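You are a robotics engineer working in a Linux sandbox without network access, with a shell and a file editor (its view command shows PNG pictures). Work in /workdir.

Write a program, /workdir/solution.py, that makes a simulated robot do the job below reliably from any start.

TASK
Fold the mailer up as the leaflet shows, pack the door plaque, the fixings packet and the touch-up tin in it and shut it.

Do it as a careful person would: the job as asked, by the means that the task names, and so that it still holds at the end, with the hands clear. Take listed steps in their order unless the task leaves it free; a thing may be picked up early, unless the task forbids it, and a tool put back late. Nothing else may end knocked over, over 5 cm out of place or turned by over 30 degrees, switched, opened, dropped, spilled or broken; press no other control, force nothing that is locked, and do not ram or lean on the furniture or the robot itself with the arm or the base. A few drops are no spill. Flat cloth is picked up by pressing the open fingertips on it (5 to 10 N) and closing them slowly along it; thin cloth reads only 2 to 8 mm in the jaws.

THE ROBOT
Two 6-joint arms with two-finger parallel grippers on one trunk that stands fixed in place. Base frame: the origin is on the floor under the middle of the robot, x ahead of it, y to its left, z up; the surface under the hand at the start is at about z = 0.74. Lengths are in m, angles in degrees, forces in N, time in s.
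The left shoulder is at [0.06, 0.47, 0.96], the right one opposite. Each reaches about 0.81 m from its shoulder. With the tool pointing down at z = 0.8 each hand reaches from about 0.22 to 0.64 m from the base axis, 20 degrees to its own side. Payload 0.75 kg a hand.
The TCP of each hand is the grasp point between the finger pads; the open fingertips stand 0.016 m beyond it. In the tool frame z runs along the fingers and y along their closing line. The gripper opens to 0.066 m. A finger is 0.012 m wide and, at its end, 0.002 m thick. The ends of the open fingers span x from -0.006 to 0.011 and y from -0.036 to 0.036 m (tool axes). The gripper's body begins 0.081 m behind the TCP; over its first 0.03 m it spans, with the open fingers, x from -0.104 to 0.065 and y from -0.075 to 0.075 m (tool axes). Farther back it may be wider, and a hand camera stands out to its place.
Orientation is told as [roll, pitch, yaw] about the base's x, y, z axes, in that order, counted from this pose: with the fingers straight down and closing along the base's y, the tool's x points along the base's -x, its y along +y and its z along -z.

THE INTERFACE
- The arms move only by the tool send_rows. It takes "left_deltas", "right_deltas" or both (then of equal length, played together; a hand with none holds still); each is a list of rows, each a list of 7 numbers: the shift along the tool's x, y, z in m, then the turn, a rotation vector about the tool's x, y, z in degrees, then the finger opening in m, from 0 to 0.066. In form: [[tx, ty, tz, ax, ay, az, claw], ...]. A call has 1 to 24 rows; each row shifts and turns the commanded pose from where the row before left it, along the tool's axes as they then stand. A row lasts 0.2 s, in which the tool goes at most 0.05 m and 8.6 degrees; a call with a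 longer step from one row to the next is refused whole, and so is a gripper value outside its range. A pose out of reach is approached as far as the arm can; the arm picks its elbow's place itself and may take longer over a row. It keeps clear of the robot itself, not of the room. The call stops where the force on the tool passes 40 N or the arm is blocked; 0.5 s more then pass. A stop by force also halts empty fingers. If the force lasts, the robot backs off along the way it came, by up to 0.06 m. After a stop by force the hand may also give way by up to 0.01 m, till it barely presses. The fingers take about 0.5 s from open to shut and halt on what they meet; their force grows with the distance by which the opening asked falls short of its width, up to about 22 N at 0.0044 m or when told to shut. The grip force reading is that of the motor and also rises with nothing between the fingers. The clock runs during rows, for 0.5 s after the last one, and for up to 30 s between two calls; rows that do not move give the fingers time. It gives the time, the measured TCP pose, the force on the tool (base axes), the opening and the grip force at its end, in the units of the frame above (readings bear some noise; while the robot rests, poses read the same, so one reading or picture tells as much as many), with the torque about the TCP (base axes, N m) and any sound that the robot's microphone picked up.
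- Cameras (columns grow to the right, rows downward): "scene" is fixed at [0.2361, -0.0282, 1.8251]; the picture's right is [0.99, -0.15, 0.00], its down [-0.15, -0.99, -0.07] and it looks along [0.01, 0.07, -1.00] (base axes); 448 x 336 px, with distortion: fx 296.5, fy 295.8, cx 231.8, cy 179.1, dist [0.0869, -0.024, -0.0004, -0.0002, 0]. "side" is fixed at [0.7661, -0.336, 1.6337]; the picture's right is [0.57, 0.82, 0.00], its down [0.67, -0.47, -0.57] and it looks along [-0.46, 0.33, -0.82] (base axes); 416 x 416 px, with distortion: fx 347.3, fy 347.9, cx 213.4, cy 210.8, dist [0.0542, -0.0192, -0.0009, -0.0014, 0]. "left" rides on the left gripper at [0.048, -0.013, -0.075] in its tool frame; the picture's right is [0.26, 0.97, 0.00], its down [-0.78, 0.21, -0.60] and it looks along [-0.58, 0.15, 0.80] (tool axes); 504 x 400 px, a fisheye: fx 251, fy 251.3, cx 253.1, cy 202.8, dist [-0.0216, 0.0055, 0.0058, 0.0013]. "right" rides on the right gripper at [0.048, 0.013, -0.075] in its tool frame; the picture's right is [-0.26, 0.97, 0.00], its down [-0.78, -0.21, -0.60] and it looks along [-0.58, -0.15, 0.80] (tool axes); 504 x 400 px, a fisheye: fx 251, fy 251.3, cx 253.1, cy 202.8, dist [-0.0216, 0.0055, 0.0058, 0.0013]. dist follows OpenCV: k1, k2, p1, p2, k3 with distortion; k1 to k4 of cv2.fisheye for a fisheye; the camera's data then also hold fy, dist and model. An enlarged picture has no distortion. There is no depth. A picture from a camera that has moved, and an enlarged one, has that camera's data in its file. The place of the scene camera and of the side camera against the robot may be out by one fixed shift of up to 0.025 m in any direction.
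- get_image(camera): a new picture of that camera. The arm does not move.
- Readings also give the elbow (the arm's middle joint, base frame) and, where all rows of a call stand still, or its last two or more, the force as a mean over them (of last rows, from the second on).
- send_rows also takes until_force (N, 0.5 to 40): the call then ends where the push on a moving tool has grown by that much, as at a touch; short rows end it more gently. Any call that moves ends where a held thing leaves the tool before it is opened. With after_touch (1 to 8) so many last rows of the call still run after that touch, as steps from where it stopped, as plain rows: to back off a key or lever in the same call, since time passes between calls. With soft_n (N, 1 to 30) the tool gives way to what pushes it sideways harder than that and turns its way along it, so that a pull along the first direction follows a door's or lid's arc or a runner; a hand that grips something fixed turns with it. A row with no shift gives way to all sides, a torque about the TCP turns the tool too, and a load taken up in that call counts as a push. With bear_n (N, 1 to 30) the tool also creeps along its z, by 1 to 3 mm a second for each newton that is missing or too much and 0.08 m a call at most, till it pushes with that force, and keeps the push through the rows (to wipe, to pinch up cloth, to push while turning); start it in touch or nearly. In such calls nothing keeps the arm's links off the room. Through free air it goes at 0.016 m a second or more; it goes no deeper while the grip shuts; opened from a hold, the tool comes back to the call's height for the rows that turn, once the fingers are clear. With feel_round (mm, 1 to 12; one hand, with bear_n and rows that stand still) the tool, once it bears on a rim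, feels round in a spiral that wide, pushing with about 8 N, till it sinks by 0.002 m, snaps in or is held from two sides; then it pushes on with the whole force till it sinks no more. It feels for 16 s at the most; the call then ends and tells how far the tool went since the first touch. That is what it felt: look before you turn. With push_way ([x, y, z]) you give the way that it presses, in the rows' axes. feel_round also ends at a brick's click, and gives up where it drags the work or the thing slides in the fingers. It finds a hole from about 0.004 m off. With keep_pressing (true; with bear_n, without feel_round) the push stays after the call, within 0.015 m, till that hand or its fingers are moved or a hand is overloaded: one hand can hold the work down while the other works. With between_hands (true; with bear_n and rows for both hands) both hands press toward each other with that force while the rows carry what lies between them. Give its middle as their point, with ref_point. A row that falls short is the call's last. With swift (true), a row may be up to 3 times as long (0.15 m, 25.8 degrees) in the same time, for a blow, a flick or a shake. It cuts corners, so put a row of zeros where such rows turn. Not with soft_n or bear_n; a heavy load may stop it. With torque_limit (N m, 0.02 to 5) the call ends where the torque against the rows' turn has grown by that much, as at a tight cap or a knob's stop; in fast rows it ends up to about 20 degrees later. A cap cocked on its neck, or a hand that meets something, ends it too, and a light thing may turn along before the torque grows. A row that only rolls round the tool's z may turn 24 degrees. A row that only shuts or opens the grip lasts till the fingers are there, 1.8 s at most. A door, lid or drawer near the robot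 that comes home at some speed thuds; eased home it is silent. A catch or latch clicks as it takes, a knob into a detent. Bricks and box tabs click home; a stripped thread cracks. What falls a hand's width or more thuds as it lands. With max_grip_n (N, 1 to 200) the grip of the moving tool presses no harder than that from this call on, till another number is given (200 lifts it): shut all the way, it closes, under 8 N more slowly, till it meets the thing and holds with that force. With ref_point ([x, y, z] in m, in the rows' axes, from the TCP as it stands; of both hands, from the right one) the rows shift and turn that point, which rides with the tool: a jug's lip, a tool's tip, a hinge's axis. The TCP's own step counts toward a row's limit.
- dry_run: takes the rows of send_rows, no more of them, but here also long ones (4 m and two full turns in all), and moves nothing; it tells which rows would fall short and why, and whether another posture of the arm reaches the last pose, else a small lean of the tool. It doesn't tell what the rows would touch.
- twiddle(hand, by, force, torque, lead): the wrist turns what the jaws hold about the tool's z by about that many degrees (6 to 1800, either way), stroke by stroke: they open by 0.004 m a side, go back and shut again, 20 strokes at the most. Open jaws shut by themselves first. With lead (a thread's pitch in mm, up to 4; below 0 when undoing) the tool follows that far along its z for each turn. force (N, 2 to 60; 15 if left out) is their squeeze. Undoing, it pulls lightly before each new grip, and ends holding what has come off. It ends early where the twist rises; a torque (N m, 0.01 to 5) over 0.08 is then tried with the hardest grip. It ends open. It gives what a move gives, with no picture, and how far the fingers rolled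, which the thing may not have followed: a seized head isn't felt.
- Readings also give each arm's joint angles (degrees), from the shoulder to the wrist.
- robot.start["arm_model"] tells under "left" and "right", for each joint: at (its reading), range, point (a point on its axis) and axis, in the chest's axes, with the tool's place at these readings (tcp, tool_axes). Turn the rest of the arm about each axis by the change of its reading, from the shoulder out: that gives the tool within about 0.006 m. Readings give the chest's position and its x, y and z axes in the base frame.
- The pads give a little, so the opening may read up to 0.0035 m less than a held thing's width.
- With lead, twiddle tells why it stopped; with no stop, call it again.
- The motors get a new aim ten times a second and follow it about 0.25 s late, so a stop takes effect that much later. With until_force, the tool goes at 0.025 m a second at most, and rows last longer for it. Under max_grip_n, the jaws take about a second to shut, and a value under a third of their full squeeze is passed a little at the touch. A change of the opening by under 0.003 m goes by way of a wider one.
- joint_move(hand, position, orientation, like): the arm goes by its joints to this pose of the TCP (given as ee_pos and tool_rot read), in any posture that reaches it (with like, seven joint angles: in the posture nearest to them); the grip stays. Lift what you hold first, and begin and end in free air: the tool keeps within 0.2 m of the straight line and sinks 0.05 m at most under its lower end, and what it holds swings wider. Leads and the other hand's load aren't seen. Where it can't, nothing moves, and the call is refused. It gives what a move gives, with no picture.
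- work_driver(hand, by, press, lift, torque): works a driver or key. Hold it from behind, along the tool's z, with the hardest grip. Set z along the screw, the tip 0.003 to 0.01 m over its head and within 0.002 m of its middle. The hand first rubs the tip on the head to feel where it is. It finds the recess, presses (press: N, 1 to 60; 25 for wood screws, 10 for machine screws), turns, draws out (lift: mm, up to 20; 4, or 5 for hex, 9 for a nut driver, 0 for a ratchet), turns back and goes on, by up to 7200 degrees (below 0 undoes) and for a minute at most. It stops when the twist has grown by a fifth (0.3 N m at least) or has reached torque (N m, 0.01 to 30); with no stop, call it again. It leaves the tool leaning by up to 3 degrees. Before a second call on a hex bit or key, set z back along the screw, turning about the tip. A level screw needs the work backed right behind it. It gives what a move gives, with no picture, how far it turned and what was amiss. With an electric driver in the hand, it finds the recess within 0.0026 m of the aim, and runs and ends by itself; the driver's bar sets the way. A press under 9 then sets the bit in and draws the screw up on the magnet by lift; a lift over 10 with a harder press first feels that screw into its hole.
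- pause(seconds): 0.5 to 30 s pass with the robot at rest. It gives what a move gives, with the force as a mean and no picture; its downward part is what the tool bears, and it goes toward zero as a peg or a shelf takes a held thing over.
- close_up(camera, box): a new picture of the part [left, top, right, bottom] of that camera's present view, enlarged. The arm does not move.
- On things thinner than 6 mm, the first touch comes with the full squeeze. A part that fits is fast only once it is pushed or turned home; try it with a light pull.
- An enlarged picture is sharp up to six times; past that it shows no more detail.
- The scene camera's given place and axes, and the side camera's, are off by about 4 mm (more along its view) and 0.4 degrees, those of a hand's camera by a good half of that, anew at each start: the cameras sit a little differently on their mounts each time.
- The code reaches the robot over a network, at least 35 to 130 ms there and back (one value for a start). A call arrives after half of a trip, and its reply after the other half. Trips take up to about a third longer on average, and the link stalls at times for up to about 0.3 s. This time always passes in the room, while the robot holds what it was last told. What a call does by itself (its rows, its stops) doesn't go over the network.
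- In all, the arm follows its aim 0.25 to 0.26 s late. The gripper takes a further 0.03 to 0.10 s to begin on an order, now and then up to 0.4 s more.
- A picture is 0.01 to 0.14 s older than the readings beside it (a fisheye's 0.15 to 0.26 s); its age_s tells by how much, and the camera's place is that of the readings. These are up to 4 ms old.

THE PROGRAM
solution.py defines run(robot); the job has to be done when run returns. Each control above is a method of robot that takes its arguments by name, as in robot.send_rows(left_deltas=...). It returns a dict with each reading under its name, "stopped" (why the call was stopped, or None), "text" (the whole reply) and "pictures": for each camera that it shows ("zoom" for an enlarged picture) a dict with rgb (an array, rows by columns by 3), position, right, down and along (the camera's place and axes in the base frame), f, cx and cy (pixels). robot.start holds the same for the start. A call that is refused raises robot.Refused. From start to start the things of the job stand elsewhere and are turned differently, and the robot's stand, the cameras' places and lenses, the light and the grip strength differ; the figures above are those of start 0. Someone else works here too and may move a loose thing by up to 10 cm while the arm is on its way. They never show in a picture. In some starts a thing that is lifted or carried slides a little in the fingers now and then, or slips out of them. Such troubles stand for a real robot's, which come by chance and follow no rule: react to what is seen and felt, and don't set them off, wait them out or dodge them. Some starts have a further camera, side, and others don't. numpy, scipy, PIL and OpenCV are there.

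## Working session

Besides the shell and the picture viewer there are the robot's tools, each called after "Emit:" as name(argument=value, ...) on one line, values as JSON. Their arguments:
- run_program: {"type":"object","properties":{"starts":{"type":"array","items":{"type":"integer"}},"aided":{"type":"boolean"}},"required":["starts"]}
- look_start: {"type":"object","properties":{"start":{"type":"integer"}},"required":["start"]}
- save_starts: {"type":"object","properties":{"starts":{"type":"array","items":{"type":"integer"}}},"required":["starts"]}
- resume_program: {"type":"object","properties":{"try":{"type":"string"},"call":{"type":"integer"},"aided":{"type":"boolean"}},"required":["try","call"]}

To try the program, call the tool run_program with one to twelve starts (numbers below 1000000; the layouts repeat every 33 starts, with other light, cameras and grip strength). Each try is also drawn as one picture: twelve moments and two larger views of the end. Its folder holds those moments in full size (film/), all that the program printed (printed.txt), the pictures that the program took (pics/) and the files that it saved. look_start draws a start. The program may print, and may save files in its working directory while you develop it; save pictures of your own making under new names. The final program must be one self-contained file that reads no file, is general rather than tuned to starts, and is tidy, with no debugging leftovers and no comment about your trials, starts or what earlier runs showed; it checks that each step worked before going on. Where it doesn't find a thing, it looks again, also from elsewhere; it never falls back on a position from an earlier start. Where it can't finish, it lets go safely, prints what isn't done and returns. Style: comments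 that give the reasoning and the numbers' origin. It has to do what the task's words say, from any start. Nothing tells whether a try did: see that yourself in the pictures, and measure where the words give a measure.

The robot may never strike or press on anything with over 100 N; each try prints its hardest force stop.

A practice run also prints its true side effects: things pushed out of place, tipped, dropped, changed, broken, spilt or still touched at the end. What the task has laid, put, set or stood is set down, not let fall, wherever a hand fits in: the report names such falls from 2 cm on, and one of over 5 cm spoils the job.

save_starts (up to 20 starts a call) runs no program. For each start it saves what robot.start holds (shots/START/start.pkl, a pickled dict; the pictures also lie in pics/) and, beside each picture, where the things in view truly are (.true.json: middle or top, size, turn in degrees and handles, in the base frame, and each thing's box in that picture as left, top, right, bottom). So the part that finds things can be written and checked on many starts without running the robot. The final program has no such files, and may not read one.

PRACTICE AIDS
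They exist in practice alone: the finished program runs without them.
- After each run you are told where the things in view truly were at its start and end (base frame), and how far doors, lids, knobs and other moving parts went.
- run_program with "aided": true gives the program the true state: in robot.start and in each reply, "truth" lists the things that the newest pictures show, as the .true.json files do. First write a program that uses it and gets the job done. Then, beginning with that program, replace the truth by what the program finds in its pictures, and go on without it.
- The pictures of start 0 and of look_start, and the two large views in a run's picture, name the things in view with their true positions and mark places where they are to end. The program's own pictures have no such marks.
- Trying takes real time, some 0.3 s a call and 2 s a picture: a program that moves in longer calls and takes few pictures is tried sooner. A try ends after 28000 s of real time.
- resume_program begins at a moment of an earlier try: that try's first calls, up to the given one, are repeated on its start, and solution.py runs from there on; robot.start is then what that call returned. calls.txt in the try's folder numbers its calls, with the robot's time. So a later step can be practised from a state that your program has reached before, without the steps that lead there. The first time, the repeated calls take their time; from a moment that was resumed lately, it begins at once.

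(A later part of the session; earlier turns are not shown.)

View /workdir/view/a.png

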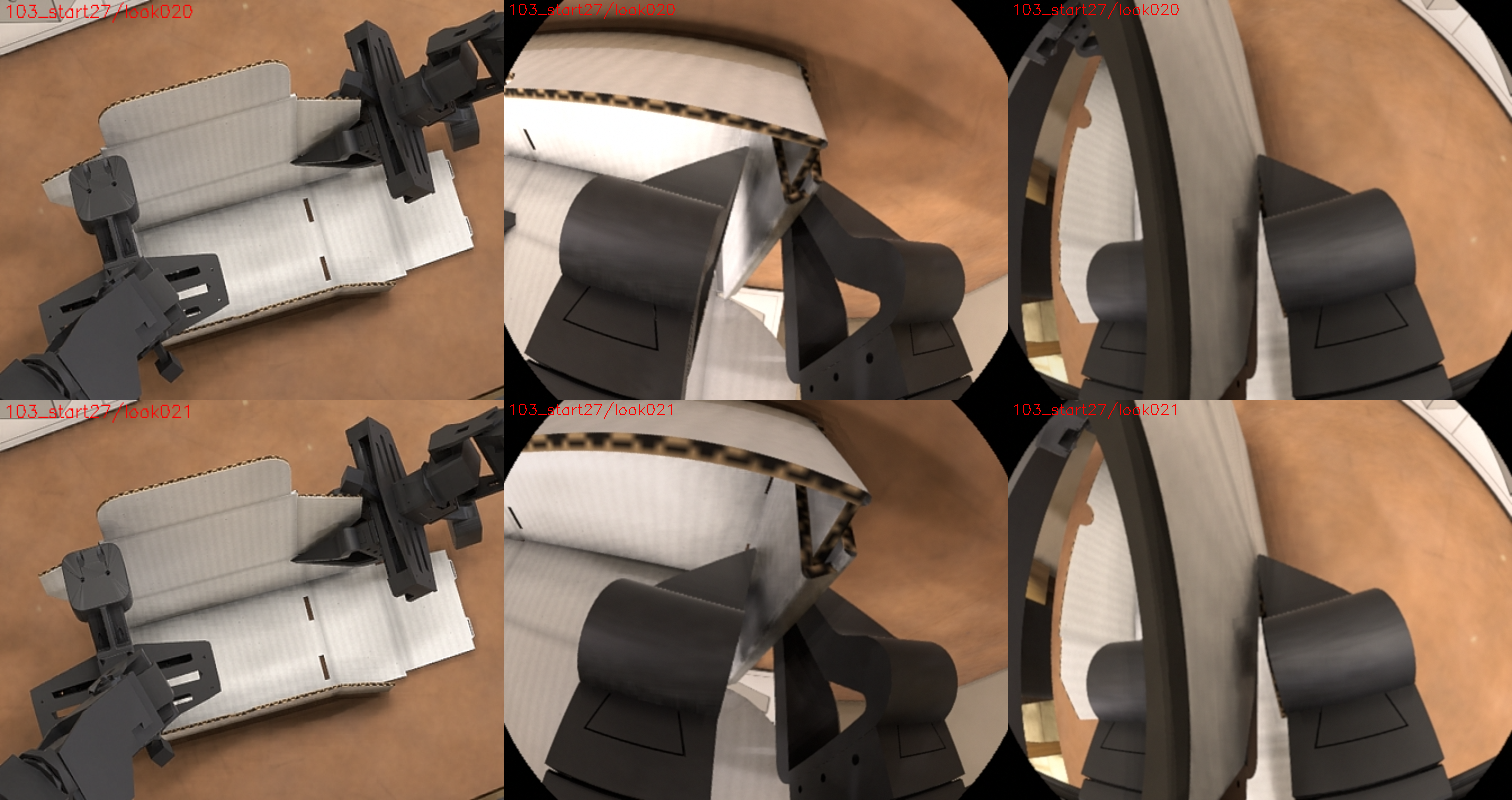

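```bash
cd /workdir; wc -l src/*.py tools/*; cat src/p1_base.py
```

```text
   374 src/p1_base.py
   364 src/p2_sight.py
    66 src/p3_items.py
   239 src/p4_poses.py
   600 src/p5_job.py
     2 tools/build.sh
    19 tools/calfit.py
    44 tools/errmodel.py
    25 tools/errmodel2.py
    46 tools/fingerfit.py
    17 tools/geo.py
     4 tools/go.sh
    11 tools/items.py
    17 tools/looks.py
    11 tools/mont.py
    21 tools/rect.py
     5 tools/sol.sh
    10 tools/stiff.py
    10 tools/stiff2.py
    15 tools/summ.py
    13 tools/top.py
  1913 total
"""Fold the mailer as its leaflet shows, pack the three things in it and shut it.

Card springs back, so each crease is bent beyond its final angle while the other hand holds the
mailer. Between the steps a model of the mailer (its place and hinge angles) is fitted to the
pictures; this aims the next step and tells whether the last one worked.

The mailer's frame is in mm: X to the right, Y from the front wall toward the lid, z up, with the
origin under the middle of the floor. The base frame is in m. Angles are in degrees unless they
belong to a joint, a rotation vector or a yaw.
"""
from collections import namedtuple

import cv2
import numpy as np
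from scipy.optimize import least_squares
from scipy.spatial.transform import Rotation

HANDS = ("left", "right")
SIDE = {"left": -1, "right": 1}             # sign of X on each hand's side of the mailer
TABLE = 0.74
MAX_OPEN = 0.066
R_DOWN = np.diag([-1.0, 1.0, -1.0])         # tool axes at roll = pitch = yaw = 0
TIP = np.array([0.003, 0.0, 0.0163])        # middle of the shut fingers' end, in the tool frame
EX, EY, EZ = np.eye(3)

# A waypoint: TCP, tool axes, opening (None keeps it) and the force that the fingertips shall give.
Way = namedtuple("Way", "p R grip push", defaults=(None, np.zeros(3)))


class Trouble(Exception):
    """A step did not work."""


# ---------------------------------------------------------------------------------- geometry

def rot(v):
    return cv2.Rodrigues(np.asarray(v, float))[0]


def turn(axis, degrees):
    return rot(axis * np.radians(degrees))


def rotvec(R):
    return Rotation.from_matrix(R).as_rotvec()


def unit(v):
    return np.asarray(v, float) / np.linalg.norm(v)


def cos(degrees):
    return np.cos(np.radians(degrees))


def sin(degrees):
    return np.sin(np.radians(degrees))


def frame(z, y):
    """Tool axes with the fingers along z, closing as nearly along y as they can."""
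    z = unit(z)
    y = unit(np.asarray(y, float) - z * np.dot(y, z))
    return np.stack([np.cross(y, z), y, z], 1)


def project(cam, points):
    """Pixels of points in the base frame."""
    d = np.atleast_2d(points) - cam["position"]
    x, y, z = d @ cam["right"], d @ cam["down"], d @ cam["along"]
    if cam.get("model") == "fisheye":
        r = np.hypot(x, y) + 1e-12
        a = np.minimum(np.arctan2(r, z), 1.5)
        scale = a * (1 + a * a * np.polyval(cam["dist"][::-1], a * a)) / r
        u, v = x * scale, y * scale
    else:
        u, v = x / np.maximum(z, 1e-3), y / np.maximum(z, 1e-3)
        if cam.get("model") == "radial":
            k1, k2, p1, p2, k3 = cam["dist"]
            r2 = np.minimum(u * u + v * v, 1.5)
            s = 1 + k1 * r2 + k2 * r2**2 + k3 * r2**3
            u, v = (u * s + 2 * p1 * u * v + p2 * (r2 + 2 * u * u),
                    v * s + p1 * (r2 + 2 * v * v) + 2 * p2 * u * v)
    return np.stack([cam["f"] * u + cam["cx"], cam.get("fy", cam["f"]) * v + cam["cy"]], 1)


def carried(cam, R, t):
    """The camera after the rigid motion x -> R x + t."""
    return dict(cam, position=R @ cam["position"] + t, **{k: R @ cam[k] for k in ("right", "down", "along")})


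def nudged(cam, x, about=None):
    """The camera turned by x[:3] about a point (its own place, if none) and shifted by x[3:]."""
    about = cam["position"] if about is None else about
    R = rot(x[:3])
    return carried(cam, R, about - R @ about + x[3:])


class Place:
    """A frame that lies on the table; its own coordinates are in mm."""

    def __init__(self, x, y, yaw):
        self.xyr = np.array([x, y, yaw], float)
        self.origin, self.yaw, self.R = np.array([x, y, TABLE]), yaw, rot([0, 0, yaw])

    def point(self, local):
        return self.origin + np.asarray(local, float) @ self.R.T / 1000

    def local(self, point):
        return (point - self.origin) @ self.R * 1000

    def world(self, w):
        return w and Way(self.point(w.p), self.R @ w.R, w.grip, self.R @ w.push)

    def own(self, w):
        return Way(self.local(w.p), self.R.T @ w.R, w.grip, self.R.T @ w.push)

    def path(self, goal, step):
        """Places from here to the goal; a point 0.15 m off the origin goes about `step` each time."""
        d = goal.xyr - self.xyr
        n = 1 + int(max(np.hypot(*d[:2]), 0.15 * abs(d[2])) / step)
        return [Place(*(self.xyr + d * (i + 1) / n)) for i in range(n)]

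    def near(self, other, distance, degrees):
        d = other.xyr - self.xyr
        return np.hypot(*d[:2]) < distance and abs(d[2]) < np.radians(degrees)


# -------------------------------------------------------------------------------------- arms

JOINTS = [0, 1, 3, 4, 5, 6]                 # the third of the seven readings is no real joint
# Measured on the joints: how far each trails its aim when last driven down or up (friction and
# sag), and its stiffness in N m per radian, which turns a wanted force into an offset of the aim.
LAG = np.radians([[-0.15, -1.85, -0.3, -0.1, -0.3, -0.3], [0.15, 0.25, 0.65, 0.3, 0.1, 0.1]])
STIFFNESS = np.array([140.0, 170, 250, 70, 100, 30])


class Arm:
    """One arm: where it truly is, and which rows bring it to a wanted pose."""

    # Spread of the errors in `self.errors`: six joint zeros, shift (3) and tilt (2) of the arm's
    # foot, turn (3) and shift (3) of the camera on its mount.
    SPREAD = np.r_[0.03, 0.02, 0.02, 0.07, 0.07, 0.05, [0.01] * 3, [0.002] * 2, [0.003] * 3, [0.0025] * 3]

    def __init__(self, name, start):
        model = start["arm_model"][name]
        chest, axes = np.array(start["chest position"]), np.array(start["chest axes"]).T
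        self.name = name
        self.at = np.radians(model["at"])[JOINTS]
        self.limits = np.radians(model["range"])[JOINTS]
        self.axes = [axes @ unit(model["axis"][j]) for j in JOINTS]
        self.points = [chest + axes @ model["point"][j] for j in JOINTS]
        self.tcp = chest + axes @ model["tcp"]
        self.tool = Rotation.from_matrix(axes @ np.array(model["tool_axes"]).T).as_matrix()
        self.errors = np.zeros(len(self.SPREAD))
        self.lag = LAG.copy()
        self.read(start)
        self.resync()
        self.grip = min(self.opening, MAX_OPEN)

    def nominal(self, q):
        """TCP, tool axes and Jacobian as the robot itself reckons them."""
        R, t, axes, points = np.eye(3), np.zeros(3), [], []
        for axis, point, angle in zip(self.axes, self.points, q - self.at):
            axis, point = R @ axis, R @ point + t
            Q = rot(axis * angle)
            R, t = Q @ R, Q @ (t - point) + point
            axes.append(axis)
            points.append(point)
        p = R @ self.tcp + t
        return p, R @ self.tool, np.vstack([np.transpose(axes), np.cross(axes, p - np.array(points)).T])

    def actual(self, q, errors=None):
        """The same with the arm's errors taken into account."""
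        e = self.errors if errors is None else errors
        p, R, J = self.nominal(q + e[:6])
        Q = rot([e[9], e[10], 0])
        return self.points[1] + Q @ (p - self.points[1]) + e[6:9], Q @ R, J

    def solve(self, p, R, q, model=None):
        """Joint angles near q for a pose, or None."""
        for _ in range(40):
            p1, R1, J = (model or self.actual)(q)
            e = np.r_[rotvec(R @ R1.T), p - p1]
            if np.abs(e).max() < 1e-5:
                return q
            dq = np.linalg.solve(J.T @ J + 1e-6 * np.eye(6), J.T @ e)
            q = q + dq * min(1, 0.3 / np.abs(dq).max())
        return None

    def posture(self, p, R):
        """Joint angles for a pose with the wrist bent the usual way, wherever the arm is now."""
        for wrist in ([0, 0], [0.8, -0.5], [-0.8, -0.5]):
            q = self.solve(p, R, self.at + [0, 0.3, 0, *wrist, 0])
            if q is not None:
                if np.sin(q[4]) < 0:
                    q = q + [0, 0, 0, np.pi, -2 * q[4], np.pi]
                return (q + np.pi) % (2 * np.pi) - np.pi
        return None

    def allows(self, q, margin=0.0):
        return q is not None and np.all(q > self.limits[:, 0] + margin) and np.all(q < self.limits[:, 1] - margin)

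    def read(self, reply):
        R = Rotation.from_euler("xyz", reply[self.name + "_tool_rot"], degrees=True).as_matrix() @ R_DOWN
        self.reading = (np.array(reply[self.name + "_ee_pos"]), R)
        self.opening = reply[self.name + "_opening"]
        # The pose is told more finely than the joint angles, so these are refined from it.
        q = np.radians(reply[self.name + "_joint angles"])[JOINTS]
        fine = self.solve(*self.reading, q, self.nominal)
        self.q = fine if fine is not None and np.abs(fine - q).max() < 0.01 else q

    def resync(self):
        """After a stop the robot goes on from the measured pose."""
        self.aim, self.goal_q = self.reading, self.q.copy()
        self.sense, self.bend, self.push = np.zeros(6), np.zeros(6), np.zeros(3)

    @property
    def pose(self):
        return Way(*self.actual(self.q)[:2], self.opening)

    @property
    def goal(self):
        return Way(*self.actual(self.goal_q)[:2], self.grip, self.push)

    def mounted(self, cam):
        """The data of a picture just taken, in the tool's frame."""
        p, R = self.reading
        return carried(cam, R.T, -R.T @ p)

    def camera(self, mounted, q=None, errors=None):
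        """Where the hand's camera truly is."""
        e = self.errors if errors is None else errors
        p, R, _ = self.actual(self.q if q is None else q, e)
        return carried(nudged(mounted, e[11:]), R, p)

    def row(self, q, grip, push):
        """The row that brings the joints to q: it aims past q by their lag and by the push."""
        _, R, J = self.nominal(q)
        bend = J.T @ np.r_[np.cross(R @ TIP, push), push] / STIFFNESS
        self.sense = np.clip(self.sense + (q + bend - self.goal_q - self.bend) / np.radians(0.15), -1, 1)
        self.goal_q, self.grip, self.push, self.bend = q, grip, push, bend
        lag = self.lag[0] + (self.lag[1] - self.lag[0]) * (self.sense + 1) / 2
        lag[1] *= np.hypot(*(self.aim[0] - self.points[1])[:2]) / 0.5      # the shoulder's grows with the reach
        (p0, R0), self.aim = self.aim, self.nominal(q + bend + lag)[:2]
        return np.r_[R0.T @ (self.aim[0] - p0), np.degrees(rotvec(R0.T @ self.aim[1])), grip]

    def learn(self, joints, gain):
        """Correct the lag of these joints by what they have just missed in free air."""
        for j in np.flatnonzero(joints & (np.abs(self.sense) > 0.99)):
            self.lag[int(self.sense[j] > 0), j] += gain * np.clip(self.goal_q[j] - self.q[j], -0.015, 0.015)
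        self.lag = np.clip(self.lag, LAG - 0.025, LAG + 0.025)
        self.lag[1] = np.maximum(self.lag[1], self.lag[0] + 0.4 * (LAG[1] - LAG[0]))


class Body:
    """Moves both arms along waypoints in the base frame. A waypoint None waits for one row."""

    def __init__(self, robot):
        self.robot = robot
        self.arm = {h: Arm(h, robot.start) for h in HANDS}
        self.clicks = 0

    def take(self, reply):
        for arm in self.arm.values():
            arm.read(reply)
        self.clicks += sum(line.count("click") for line in reply["text"].split("\n") if "heard" in line)
        return reply

    def pause(self, seconds):
        self.take(self.robot.pause(seconds=seconds))

    def move(self, ways, step=0.025, free=False):
        """Go in straight lines; the hands pass their n-th waypoints together."""
        now = {h: self.arm[h].goal for h in ways}
        q = {h: self.arm[h].goal_q for h in ways}
        plan = {h: [] for h in ways}
        for i in range(max(map(len, ways.values()))):
            to = {h: (w[i] if i < len(w) else None) or now[h] for h, w in ways.items()}
            spin = {h: rotvec(now[h].R.T @ to[h].R) for h in ways}
            # At most `step`, 6.5 degrees and 3 N a row.
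            n = int(np.ceil(max(max(1, np.linalg.norm(to[h].p - now[h].p) / step, np.degrees(np.linalg.norm(spin[h])) / 6.5,
                                    np.linalg.norm(to[h].push - now[h].push) / 3) for h in ways) - 1e-3))
            for h in ways:
                a, b = now[h], to[h]
                now[h] = b = b._replace(grip=a.grip if b.grip is None else min(b.grip, MAX_OPEN))
                for t in np.arange(1, n + 1) / n:
                    q[h] = self.arm[h].solve(a.p + (b.p - a.p) * t, a.R @ rot(spin[h] * t), q[h])
                    if not self.arm[h].allows(q[h]):
                        raise Trouble(f"the {h} hand cannot reach {np.round(b.p, 3)}")
                    plan[h].append((q[h], b.grip, a.push + (b.push - a.push) * t))
        self.send(plan, free)

    def travel(self, ways, straight=False):
        """Go evenly in the joints through free air, so that the wrist unwinds on the way.

        With `straight` the TCP keeps to straight lines meanwhile.
        """
        now = {h: (self.arm[h].goal_q, self.arm[h].grip) for h in ways}
        plan = {h: [] for h in ways}
        for i in range(max(map(len, ways.values()))):
            to = dict(now)
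            for h, w in ways.items():
                if i < len(w) and w[i]:
                    q = self.arm[h].posture(w[i].p, w[i].R)
                    if not self.arm[h].allows(q):
                        raise Trouble(f"the {h} hand cannot reach {np.round(w[i].p, 3)}")
                    to[h] = (q, now[h][1] if w[i].grip is None else w[i].grip)
            n = 1 + int(max(np.max(np.degrees(np.abs(to[h][0] - now[h][0])) / [4, 4, 5, 8, 7, 8]) for h in ways))
            for h in ways:
                arm, first, last = self.arm[h], now[h][0], to[h][0]
                for t in np.arange(1, n + 1) / n:
                    q = first + (last - first) * t
                    if straight:
                        level = arm.solve(arm.actual(first)[0] * (1 - t) + arm.actual(last)[0] * t, arm.actual(q)[1], q)
                        q = level if arm.allows(level) and np.abs(level - q).max() < 0.5 else q
                    plan[h].append((q, to[h][1], np.zeros(3)))
            now = to
        self.send(plan)

    def send(self, plan, free=False, eased=0):
        """Play a plan: for each hand a list of (joint angles, opening, push)."""
        before = {h: self.arm[h].q for h in plan}
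        rows, owner = {h: [] for h in plan}, []
        for i, steps in enumerate(zip(*plan.values())):
            new = [self.arm[h].row(*s) for h, s in zip(plan, steps)]
            # A change of lag or push can lengthen a row beyond 0.05 m or 8.6 degrees; split it then.
            n = 1 + int(max(max(np.linalg.norm(d[:3]) / 0.048, np.linalg.norm(d[3:6]) / 8.4) for d in new))
            owner += [i] * n
            for h, d in zip(plan, new):
                rows[h] += [np.r_[d[:3] @ rot(np.radians(d[3:6]) * k / n) / n, d[3:6] / n, d[6]].tolist() for k in range(n)]
        for k in range(0, len(owner), 24):
            reply = self.take(self.robot.send_rows(**{h + "_deltas": rows[h][k:k + 24] for h in rows}))
            if reply["stopped"] or "out of reach" in reply["text"]:
                return self.go_on(plan, owner[k:], reply, eased)
        if free:
            for h, steps in plan.items():
                last = steps[-1][0] - (steps[-2][0] if len(steps) > 1 else before[h])
                self.arm[h].learn((np.abs(self.arm[h].q - before[h]) > np.radians(0.3)) & (np.abs(last) > np.radians(0.1)), 0.4)

    def go_on(self, plan, owner, reply, eased):
        """Finish a plan that was stopped for a harmless reason, or raise Trouble."""
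        held = {h: (a.goal_q, a.grip, a.push) for h, a in self.arm.items()}
        for arm in self.arm.values():
            arm.resync()
        why = reply["stopped"] or "out of reach"
        if "stopped in row " not in reply["text"]:
            raise Trouble(why)
        first = owner[int(reply["text"].split("stopped in row ")[1].split()[0]) - 1]
        count = len(next(iter(plan.values())))
        rest = {h: plan[h][first:] if h in plan else [held[h]] * (count - first) for h in HANDS}
        # Card that springs out of the fingers ends the call too; the steps' own checks judge that.
        if "left the tool" in reply["text"]:
            return self.send(rest, eased=eased)
        # The force reading holds the joints' friction, so a wanted push alone can trip the 40 N stop.
        if eased < 2 and max(np.linalg.norm(steps[0][2]) for steps in rest.values()) > 8:
            return self.send({h: [(q, g, 0.75 * f) for q, g, f in steps] for h, steps in rest.items()}, eased=eased + 1)
        raise Trouble(why)

    def error(self, hand):
        return self.arm[hand].pose.p - self.arm[hand].goal.p

    def settle(self, *hands):
        """In free air, bring the hands to within 0.8 mm of their goals."""
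        for _ in range(3):
            late = [self.arm[h] for h in hands if np.linalg.norm(self.error(h)) > 0.0008]
            if not late:
                return
            for arm in late:
                e = arm.goal_q - arm.q
                off = np.abs(e) > np.radians([0.05, 0.05, 0.08, 0.15, 0.12, 0.3])
                arm.learn(off & (e * arm.sense > 0), 0.9)
                arm.sense = np.where(off, np.sign(e), arm.sense)
            self.send({arm.name: [(arm.goal_q, arm.grip, arm.push)] * 2 for arm in late})
```

```bash
cd /workdir; cat src/p2_sight.py
```

```text
# ------------------------------------------------------------------------------ the mailer's model

class Panel:
    """A stiff piece of the 3 mm card, drawn as it lies in the flat blank."""

    def __init__(self, parent, pivot, axis, outline):
        self.parent, self.pivot, self.axis = parent, np.array([*pivot, 0.0]), np.array([*axis, 0.0])
        outline = np.array(outline, np.float32)
        outline = outline if cv2.contourArea(outline, True) > 0 else outline[::-1].copy()
        self.corner = outline.min(0) - 2
        self.mask = np.zeros(np.ceil(outline.max(0) + 2 - self.corner).astype(int)[::-1], np.uint8)
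        cv2.fillPoly(self.mask, [np.round(outline - self.corner).astype(np.int32)], 1)
        self.outline, self.points, self.normals = [], [], []
        for a, b in zip(outline, np.roll(outline, -1, 0)):
            d, length = b - a, np.linalg.norm(b - a)
            self.outline += [[*(a + d * t), 0] for t in np.arange(0, 1, 1 / np.ceil(length / 30))]
            for t in (np.arange(length // 6) + 0.5) / max(length // 6, 1):
                self.points.append([*(a + d * t), 0])
                self.normals.append([d[1] / length, -d[0] / length, 0])
        self.outline, self.points, self.normals = map(np.array, (self.outline, self.points, self.normals))

    def covers(self, points):
        i = np.round(points[:, :2] - self.corner).astype(int)
        i = np.clip(i, 0, np.array(self.mask.shape[::-1]) - 1)
        return self.mask[i[:, 1], i[:, 0]] > 0


def make_panels():
    """The blank's panels, measured in enlarged pictures. A hinge's angle is 0 when flat and grows inward."""
    def both(half):
        return half + [(-x, y) for x, y in half[::-1]]

    notch = [(11 * cos(a), -118.7 + 11 * sin(a)) for a in (67, 45, 22, 0)]
    tuck = [(77, 223.6)] + [(55 + 22 * cos(a), 260 + 22 * sin(a)) for a in (0, 22, 45, 67, 90)]
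    panels = {
        "floor": Panel(None, (0, 0), (0, 0), both([(93.3, -54), (93.3, 54)])),
        "front": Panel("floor", (0, -54), (-1, 0), both(notch + [(89.9, -118.7), (89.9, -54)])),
        "back": Panel("floor", (0, 54), (1, 0), both([(89.9, 54), (89.9, 118.9)])),
        "lid": Panel("back", (0, 118.9), (1, 0), both([(82, 118.9), (82, 223.6)])),
        "tuck": Panel("lid", (0, 223.6), (1, 0), both(tuck)),
    }
    ear = [(89.9, 57.2), (135.5, 57.2), (139, 61), (139, 100.4), (114.5, 114.7), (89.9, 116)]
    inner = [(165.2, -50), (226.8, -48), (226.8, -39), (230.2, -36.5), (230.2, -20), (226.8, -17.5)]
    wing = [(82, 122), (90, 122.3), (96.5, 124.8), (109.3, 132.6), (118.6, 141), (128.3, 152.5),
            (137.3, 165.4), (137.3, 196.5), (82, 217)]
    for h, s in SIDE.items():
        for name, parent, outline in (
                ("outer", "floor", [(93.3, -54), (98, -55), (158.3, -55), (158.3, 55), (98, 55), (93.3, 54)]),
                ("top", f"{h} outer", [(158.3, -50.5), (165.2, -50.5), (165.2, 50.5), (158.3, 50.5)]),
                ("inner", f"{h} top", inner + [(x, -y) for x, y in inner[::-1]]),
                ("back ear", "back", ear),
                ("front ear", "front", [(x, -y) for x, y in ear]),
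                ("wing", "lid", wing)):
            panels[f"{h} {name}"] = Panel(parent, (s * outline[0][0], 0), (0, -s), [(s * x, y) for x, y in outline])
    for panel in panels.values():       # a cut edge has no card next to it in the blank
        beyond = panel.points + 1.5 * panel.normals
        panel.cut = ~np.any([other.covers(beyond) for other in panels.values() if other is not panel], 0)
    return panels


PANELS = make_panels()


def folded(angles):
    """For each panel the turn and shift that take it from the flat blank to its place."""
    placed = {"floor": (np.eye(3), np.array([0, 0, 1.5]))}
    for name, panel in PANELS.items():
        if panel.parent:
            R, t = placed[panel.parent]
            Q = turn(panel.axis, angles.get(name, 0.0))
            placed[name] = (R @ Q, R @ (panel.pivot - Q @ panel.pivot) + t)
    return placed


def outlines(placed):
    return [PANELS[name].outline @ R.T + t for name, (R, t) in placed.items()]


def hits(eye, points, placed):
    """Distance from the eye to the first card on the ray through each point."""
    rays = (points - eye) / np.linalg.norm(points - eye, axis=1, keepdims=True)
    first = np.full(len(points), np.inf)
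    for name, (R, t) in placed.items():
        e, d = (eye - t) @ R, rays @ R
        s = np.clip(-e[2] / (d[:, 2] + 1e-9), -1, 5000)
        first = np.where((s > 0) & PANELS[name].covers(e + d * s[:, None]), np.minimum(first, s), first)
    return first


def visible_edges(eye, placed):
    """Where the white of the card ends, as seen from `eye`: panel names, points, directions away from the white.

    It ends at the outline against the table, and on both sides of a cut edge, which is dark.
    """
    names, local, outward, world, beyond, rim, far = [], [], [], [], [], [], []
    for name, (R, t) in placed.items():
        panel, e = PANELS[name], (eye - t) @ R
        rays = (e - panel.points) / np.linalg.norm(e - panel.points, axis=1, keepdims=True)
        shows_rim = panel.cut & (np.sum(rays * panel.normals, 1) > 0.25)
        for is_far, keep in ((False, np.abs(rays[:, 2]) > 0.08), (True, shows_rim)):
            lift = (-1.5 if is_far else 1.5) * np.sign(e[2]) * EZ
            p = panel.points[keep] + lift
            away = np.tile(-lift / 1.5, (len(p), 1)) if is_far else panel.normals[keep]
            names += [name] * len(p)
            far += [is_far] * len(p)
            local.append(p)
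            outward.append(away)
            rim.append(shows_rim[keep])
            world.append(p @ R.T + t)
            beyond.append((p + 3 * panel.normals[keep] + 2 * lift * is_far) @ R.T + t)
    local, outward, world, beyond = map(np.vstack, (local, outward, world, beyond))
    names, far, rim = np.array(names), np.array(far), np.concatenate(rim)
    distance = np.linalg.norm(world - eye, axis=1)
    on_card = np.isfinite(hits(eye, beyond, placed))
    keep = (hits(eye, world, placed) > distance - 5) & np.where(far, on_card, rim | ~on_card)
    return names[keep], local[keep], outward[keep]


def on_panels(names, local, placed):
    index = {name: i for i, name in enumerate(placed)}
    i = [index[name] for name in names]
    R, t = (np.array(part)[i] for part in zip(*placed.values()))
    return np.einsum("nij,nj->ni", R, local) + t


# ----------------------------------------------------------------------------- fitting to pictures

def sample(image, uv):
    """The image at pixels (rows of them); NaN outside."""
    return cv2.remap(image, uv.astype(np.float32), None, cv2.INTER_LINEAR,
                     borderMode=cv2.BORDER_CONSTANT, borderValue=float("nan"))


def fill(cam, polygons, shape, scale=1.0):
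    """Mask of polygons in the base frame, in a picture shrunk by `scale`."""
    mask = np.zeros(shape[:2], np.uint8)
    uv = np.clip((project(cam, np.vstack(polygons)) + 0.5) * scale - 0.5, -2000, 2000)
    for part in np.split(np.round(uv * 8).astype(np.int32), np.cumsum([len(p) for p in polygons])[:-1]):
        cv2.fillPoly(mask, [part], 1, shift=3)
    return mask


def gauss_newton(residuals, x, spread, scale, rounds=3):
    """Robust least squares with a prior of x = 0 +- spread. Gives x, the residuals and their information on x."""
    for _ in range(rounds):
        r = residuals(x)
        J = np.stack([(residuals(x + d) - r) / d.sum() for d in np.diag(spread * 1e-3)], 1)
        w = 1 / (1 + (r / scale) ** 2) ** 2
        H = J.T @ (J * w[:, None])
        x = x - np.linalg.solve(H + np.diag(spread**-2), J.T @ (w * r) + x / spread**2)
    return x, residuals(x), H


def climb(score, x, spread, sizes=(1.5, 0.75, 0.35)):
    """Raise a score that has no gradient by trying ever smaller steps along each unknown."""
    best = score(x)
    for size in sizes:
        for _ in range(4):
            before = best
            for d in np.diag(spread * size):
                for trial in (x + d, x - d):
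                    value = score(trial)
                    if value > best:
                        best, x = value, trial
                        break
            if best == before:
                break
    return x, best


class View:
    """A picture sorted into card (+1), table and other coloured things (-1) and the dark robot (0)."""

    SHRINK = 0.5

    def __init__(self, cam, place, angles, doubt):
        self.cam, self.doubt = cam, np.repeat(doubt, 3)     # how far the camera may be turned and shifted
        rgb = cv2.GaussianBlur(cam["rgb"].astype(np.float32), (0, 0), 0.7) + 4
        # The brightest part of where the mailer is expected tells what white looks like here.
        near = fill(cam, [place.point(p) for p in outlines(folded(angles))], rgb.shape) > 0
        near = near if near.sum() > 500 else np.ones_like(near)
        low = rgb.min(2)
        self.colour = rgb / np.median(rgb[near & (low >= 0.85 * np.percentile(low[near], 97))], 0)
        self.light, high = self.colour.min(2), self.colour.max(2)
        tint = 1 - self.light / high
        self.card = ((tint < 0.24) & (self.light > 0.45)).astype(np.float32) - ((tint > 0.3) & (high > 0.2))
        self.small = cv2.resize(self.card, None, fx=self.SHRINK, fy=self.SHRINK, interpolation=cv2.INTER_AREA)
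        dark = ((self.light < 0.4) & (tint < 0.3) | (high < 0.15)).astype(np.uint8)
        self.hidden = cv2.dilate(cv2.morphologyEx(dark, cv2.MORPH_OPEN, np.ones((7, 7))), np.ones((5, 5))).astype(np.float32)

    def overlap(self, cam, polygons):
        return float(np.sum(self.small * fill(cam, polygons, self.small.shape, self.SHRINK)))

    def match(self, cam, place, placed, radius):
        """Pair the model's visible edge points with the nearest strong end of white, up to `radius` px off."""
        names, local, outward = visible_edges(place.local(cam["position"]), placed)
        along = np.cross(outward, EZ)
        edge_on = np.abs(outward[:, 2]) > 0.5
        for name in set(names[edge_on]):
            panel, these = PANELS[name], edge_on & (names == name)
            nearest = np.linalg.norm(local[these, None, :2] - panel.points[:, :2], axis=2).argmin(1)
            along[these] = np.cross(panel.normals[nearest], EZ)
        points = place.point(on_panels(names, local, placed))
        uv = project(cam, points)
        tangent, away = (project(cam, place.point(on_panels(names, local + d, placed))) - uv for d in (along, outward))
        normal = tangent[:, ::-1] * [1, -1] / (np.linalg.norm(tangent, axis=1, keepdims=True) + 1e-9)
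        normal *= np.sign(np.sum(normal * away, 1))[:, None]
        d = np.arange(-radius - 2, radius + 2.1, 0.5)
        line = uv[:, None] + d[:, None] * normal[:, None]
        light = sample(self.light, line)
        drop = np.nan_to_num((light[:, :-4] - light[:, 4:]) * (light[:, :-4] > 0.45) * (sample(self.hidden, line)[:, 4:] == 0))
        d, i = d[2:-2], np.arange(len(uv))
        j = np.clip(np.argmax(drop * np.exp(-0.5 * (d / radius) ** 2), 1), 1, len(d) - 2)
        a, b, c = drop[i, j - 1], drop[i, j], drop[i, j + 1]
        offset = d[j] + 0.5 * np.clip(0.5 * (a - c) / np.minimum(a - 2 * b + c, -1e-6), -1, 1)
        in_view = (sample(self.hidden, uv[:, None])[:, 0] == 0) & ((points - cam["position"]) @ cam["along"] > 0.02)
        ok = in_view & (b > 0.1)
        return names[ok], local[ok], (uv + offset[:, None] * normal)[ok], normal[ok], names[in_view]


def fit_edges(views, state, x, spread, radii):
    """Fit the unknowns x to the edges; state(x) gives the cameras, the mailer's place and its angles.

    Gives x, the information on it, and for each view the panels of the points that fit and of all in view.
    """
    for radius in radii:
        cams, place, angles = state(x)
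        pairs = [view.match(cam, place, folded(angles), radius) for view, cam in zip(views, cams)]

        def residuals(x):
            cams, place, angles = state(x)
            placed = folded(angles)
            return np.concatenate([np.sum((project(cam, place.point(on_panels(names, local, placed))) - uv) * normal, 1)
                                   for cam, (names, local, uv, normal, _) in zip(cams, pairs)])

        x, r, H = gauss_newton(residuals, x, spread, max(0.8, radius / 4), rounds=2)
    good = np.split(np.abs(r) < 1.2, np.cumsum([len(p[0]) for p in pairs])[:-1])
    return x, H, [(p[0][g], p[4]) for p, g in zip(pairs, good)]


def search(view, place, angles, reach, degrees):
    """The place within `reach` and `degrees` where the model covers the most card; for a camera above."""
    cam, polygons, best = view.cam, outlines(folded(angles)), (-np.inf, place)
    uv = project(cam, place.origin + [[0, 0, 0], [0.01, 0, 0], [0, 0.01, 0]]) * View.SHRINK
    to_table = np.linalg.inv((uv[1:] - uv[0]).T / 0.01)
    n = int(reach / np.linalg.norm(to_table[:, 0]))
    shifts = np.stack(np.meshgrid(*[np.arange(-n, n + 1)] * 2), -1) @ to_table.T
    padded = np.pad(view.small, n)
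    for yaw in place.yaw + np.radians(np.arange(-degrees, degrees + 1, 4)):
        turned = Place(*place.xyr[:2], yaw)
        mask = fill(cam, [turned.point(p) for p in polygons], view.small.shape, View.SHRINK)
        score = cv2.matchTemplate(padded, mask.astype(np.float32), cv2.TM_CCORR)
        score[np.linalg.norm(shifts, axis=2) > reach] = -np.inf
        i = np.unravel_index(score.argmax(), score.shape)
        if score[i] > best[0]:
            best = (score[i], Place(*(place.xyr[:2] + shifts[i]), yaw))
    return best[1]


Fit = namedtuple("Fit", "place angles error support")


def track(views, place, angles, doubts, loose):
    """Fit the mailer's place (in doubt by `loose` m) and the angles named in `doubts` to the views.

    The Fit tells for each angle its remaining error, and for each panel how many of its edge points
    fit and how many are in view.
    """
    hinges = list(doubts)
    n = 3 + len(hinges)
    spread = np.concatenate([[loose, loose, loose / 0.15], [doubts[k] for k in hinges]] + [v.doubt for v in views])

    def mailer(x):
        return Place(*(place.xyr + x[:3])), dict(angles, **{k: angles.get(k, 0.0) + d for k, d in zip(hinges, x[3:])})

    def state(x):
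        return ([nudged(v.cam, x[n + 6 * i:n + 6 * i + 6]) for i, v in enumerate(views)], *mailer(x))

    def overlap(x):
        at, bent = mailer(x)
        polygons = [at.point(p) for p in outlines(folded(bent))]
        return sum(v.overlap(v.cam, polygons) for v in views) - 12 * np.sum((x / spread[:n]) ** 2)

    x = np.r_[climb(overlap, np.zeros(n), spread[:n])[0], np.zeros(6 * len(views))]
    x, H, seen = fit_edges(views, state, x, spread, (8, 6, 4, 3, 2))
    error = np.sqrt(np.diag(np.linalg.inv(H + np.diag(spread**-2))))
    good, in_view = (np.concatenate(part) for part in zip(*seen))
    support = {name: (int(np.sum(good == name)), int(np.sum(in_view == name))) for name in PANELS}
    return Fit(*mailer(x), dict(zip(["x", "y", "yaw"] + hinges, error)), support)


# ------------------------------------------------------------------------------------ calibration

def locate_camera(view, blank, about):
    """The true pose of a camera from its view of the flat blank: a nudge about `about`, and the information on it."""
    spread, polygons = view.doubt, [blank.point(p) for p in outlines(folded({}))]
    x = climb(lambda x: view.overlap(nudged(view.cam, x, about), polygons) - 30 * np.sum((x / spread) ** 2),
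              np.zeros(6), spread, (0.8, 0.4, 0.2, 0.1))[0]
    x, H, [(good, in_view)] = fit_edges([view], lambda x: ([nudged(view.cam, x, about)], blank, {}), x, spread, (14, 10, 7, 5, 3, 2))
    return (x, H) if len(good) > max(50, 0.6 * len(in_view)) else None


def locate_mount(mounted, opening):
    """How a hand's camera sits on its mount, from the outline of the open fingers: a nudge and the information on it."""
    points, along = [], []
    near, far = np.array([7.74, 0, 16.3]), np.array([-1.69, 0, 16.3])      # corners of a finger's end, in mm
    for s in (1, -1):
        for p, q, ts in ((near, far, np.linspace(0.2, 0.8, 6)),
                         (far, np.array([-17.95, 4.27, -30]), np.linspace(0.06, 0.8, 10)),
                         (np.array([14.47, 14.4, -15]), near + [0, 2.14, 0], np.linspace(0.2, 0.92, 10))):
            points += [((p + (q - p) * t) / 1000 + [0, opening / 2, 0]) * [1, s, 1] for t in ts]
            along += [unit(q - p) * [s, 1, s]] * len(ts)
    points, along, x = np.array(points), np.array(along), np.zeros(6)
    red = cv2.GaussianBlur(np.minimum(mounted["rgb"][..., 0], 150).astype(np.float32), (0, 0), 0.6)
    for radius in (20, 12, 8, 5, 3, 2, 2):
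        uv = project(nudged(mounted, x), points)
        tangent = project(nudged(mounted, x), points + along * 1e-4) - uv
        normal = tangent[:, ::-1] * [-1, 1] / np.linalg.norm(tangent, axis=1, keepdims=True)
        d = np.arange(-radius - 1.5, radius + 1.6, 0.25)
        profile = sample(red, uv[:, None] + d[:, None] * normal[:, None])
        rise = profile[:, 12:] - profile[:, :-12]
        target, ok = uv + d[6:-6][rise.argmax(1)][:, None] * normal, rise.max(1) > 15
        x, _, H = gauss_newton(lambda x: np.sum((project(nudged(mounted, x), points) - target) * normal, 1)[ok],
                               x, 3 * Arm.SPREAD[11:], max(0.5, radius / 5))
    return x, H


def weights(H, turn_floor, shift_floor):
    """A matrix that whitens the error of a nudge; the floors stand for what no picture can resolve."""
    C = np.linalg.inv(H + np.eye(6)) + np.diag(np.repeat([turn_floor, shift_floor], 3) ** 2)
    return np.linalg.cholesky(np.linalg.inv(C)).T


# One hand picture of the blank: the joints, the camera in the tool's frame, where it was found to be
# in the blank's own frame (in m), the TCP there, and the weights of that finding.
Sighting = namedtuple("Sighting", "q mounted found about weights")


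def fit_arms(arms, sightings, mounts, blank):
    """Fit both arms' errors and the blank's place to the sightings. Gives that place and the largest misfit."""
    def axes(cam):
        return np.stack([cam["right"], cam["down"], cam["along"]], 1)

    def misfits(x):
        at = Place(*x[-3:])
        for h, errors in zip(HANDS, np.split(x[:-3], 2)):
            for s in sightings[h]:
                cam = carried(arms[h].camera(s.mounted, s.q, errors), at.R.T, -at.R.T @ at.origin)
                Q = axes(s.found) @ axes(cam).T
                yield s.weights @ np.r_[blank.R @ rotvec(Q), blank.R @ (s.found["position"] - s.about - Q @ (cam["position"] - s.about))]

    def residuals(x):
        out = [(x[-3:] - blank.xyr) / [0.015, 0.015, 0.008]]        # what the fixed camera may be off by
        for h, errors in zip(HANDS, np.split(x[:-3], 2)):
            out += [errors / Arm.SPREAD, mounts[h][1] @ (errors[11:] - mounts[h][0])]
        return np.concatenate(out + [r / (1 + r @ r / 25) ** 0.4 for r in misfits(x)])

    x = np.concatenate([arms[h].errors for h in HANDS] + [blank.xyr])
    x = least_squares(residuals, x, x_scale=np.r_[Arm.SPREAD, Arm.SPREAD, 0.01, 0.01, 0.01], max_nfev=25).x
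    for h, errors in zip(HANDS, np.split(x[:-3], 2)):
        arms[h].errors = errors
    return Place(*x[-3:]), [np.linalg.norm(r) for r in misfits(x)]
```

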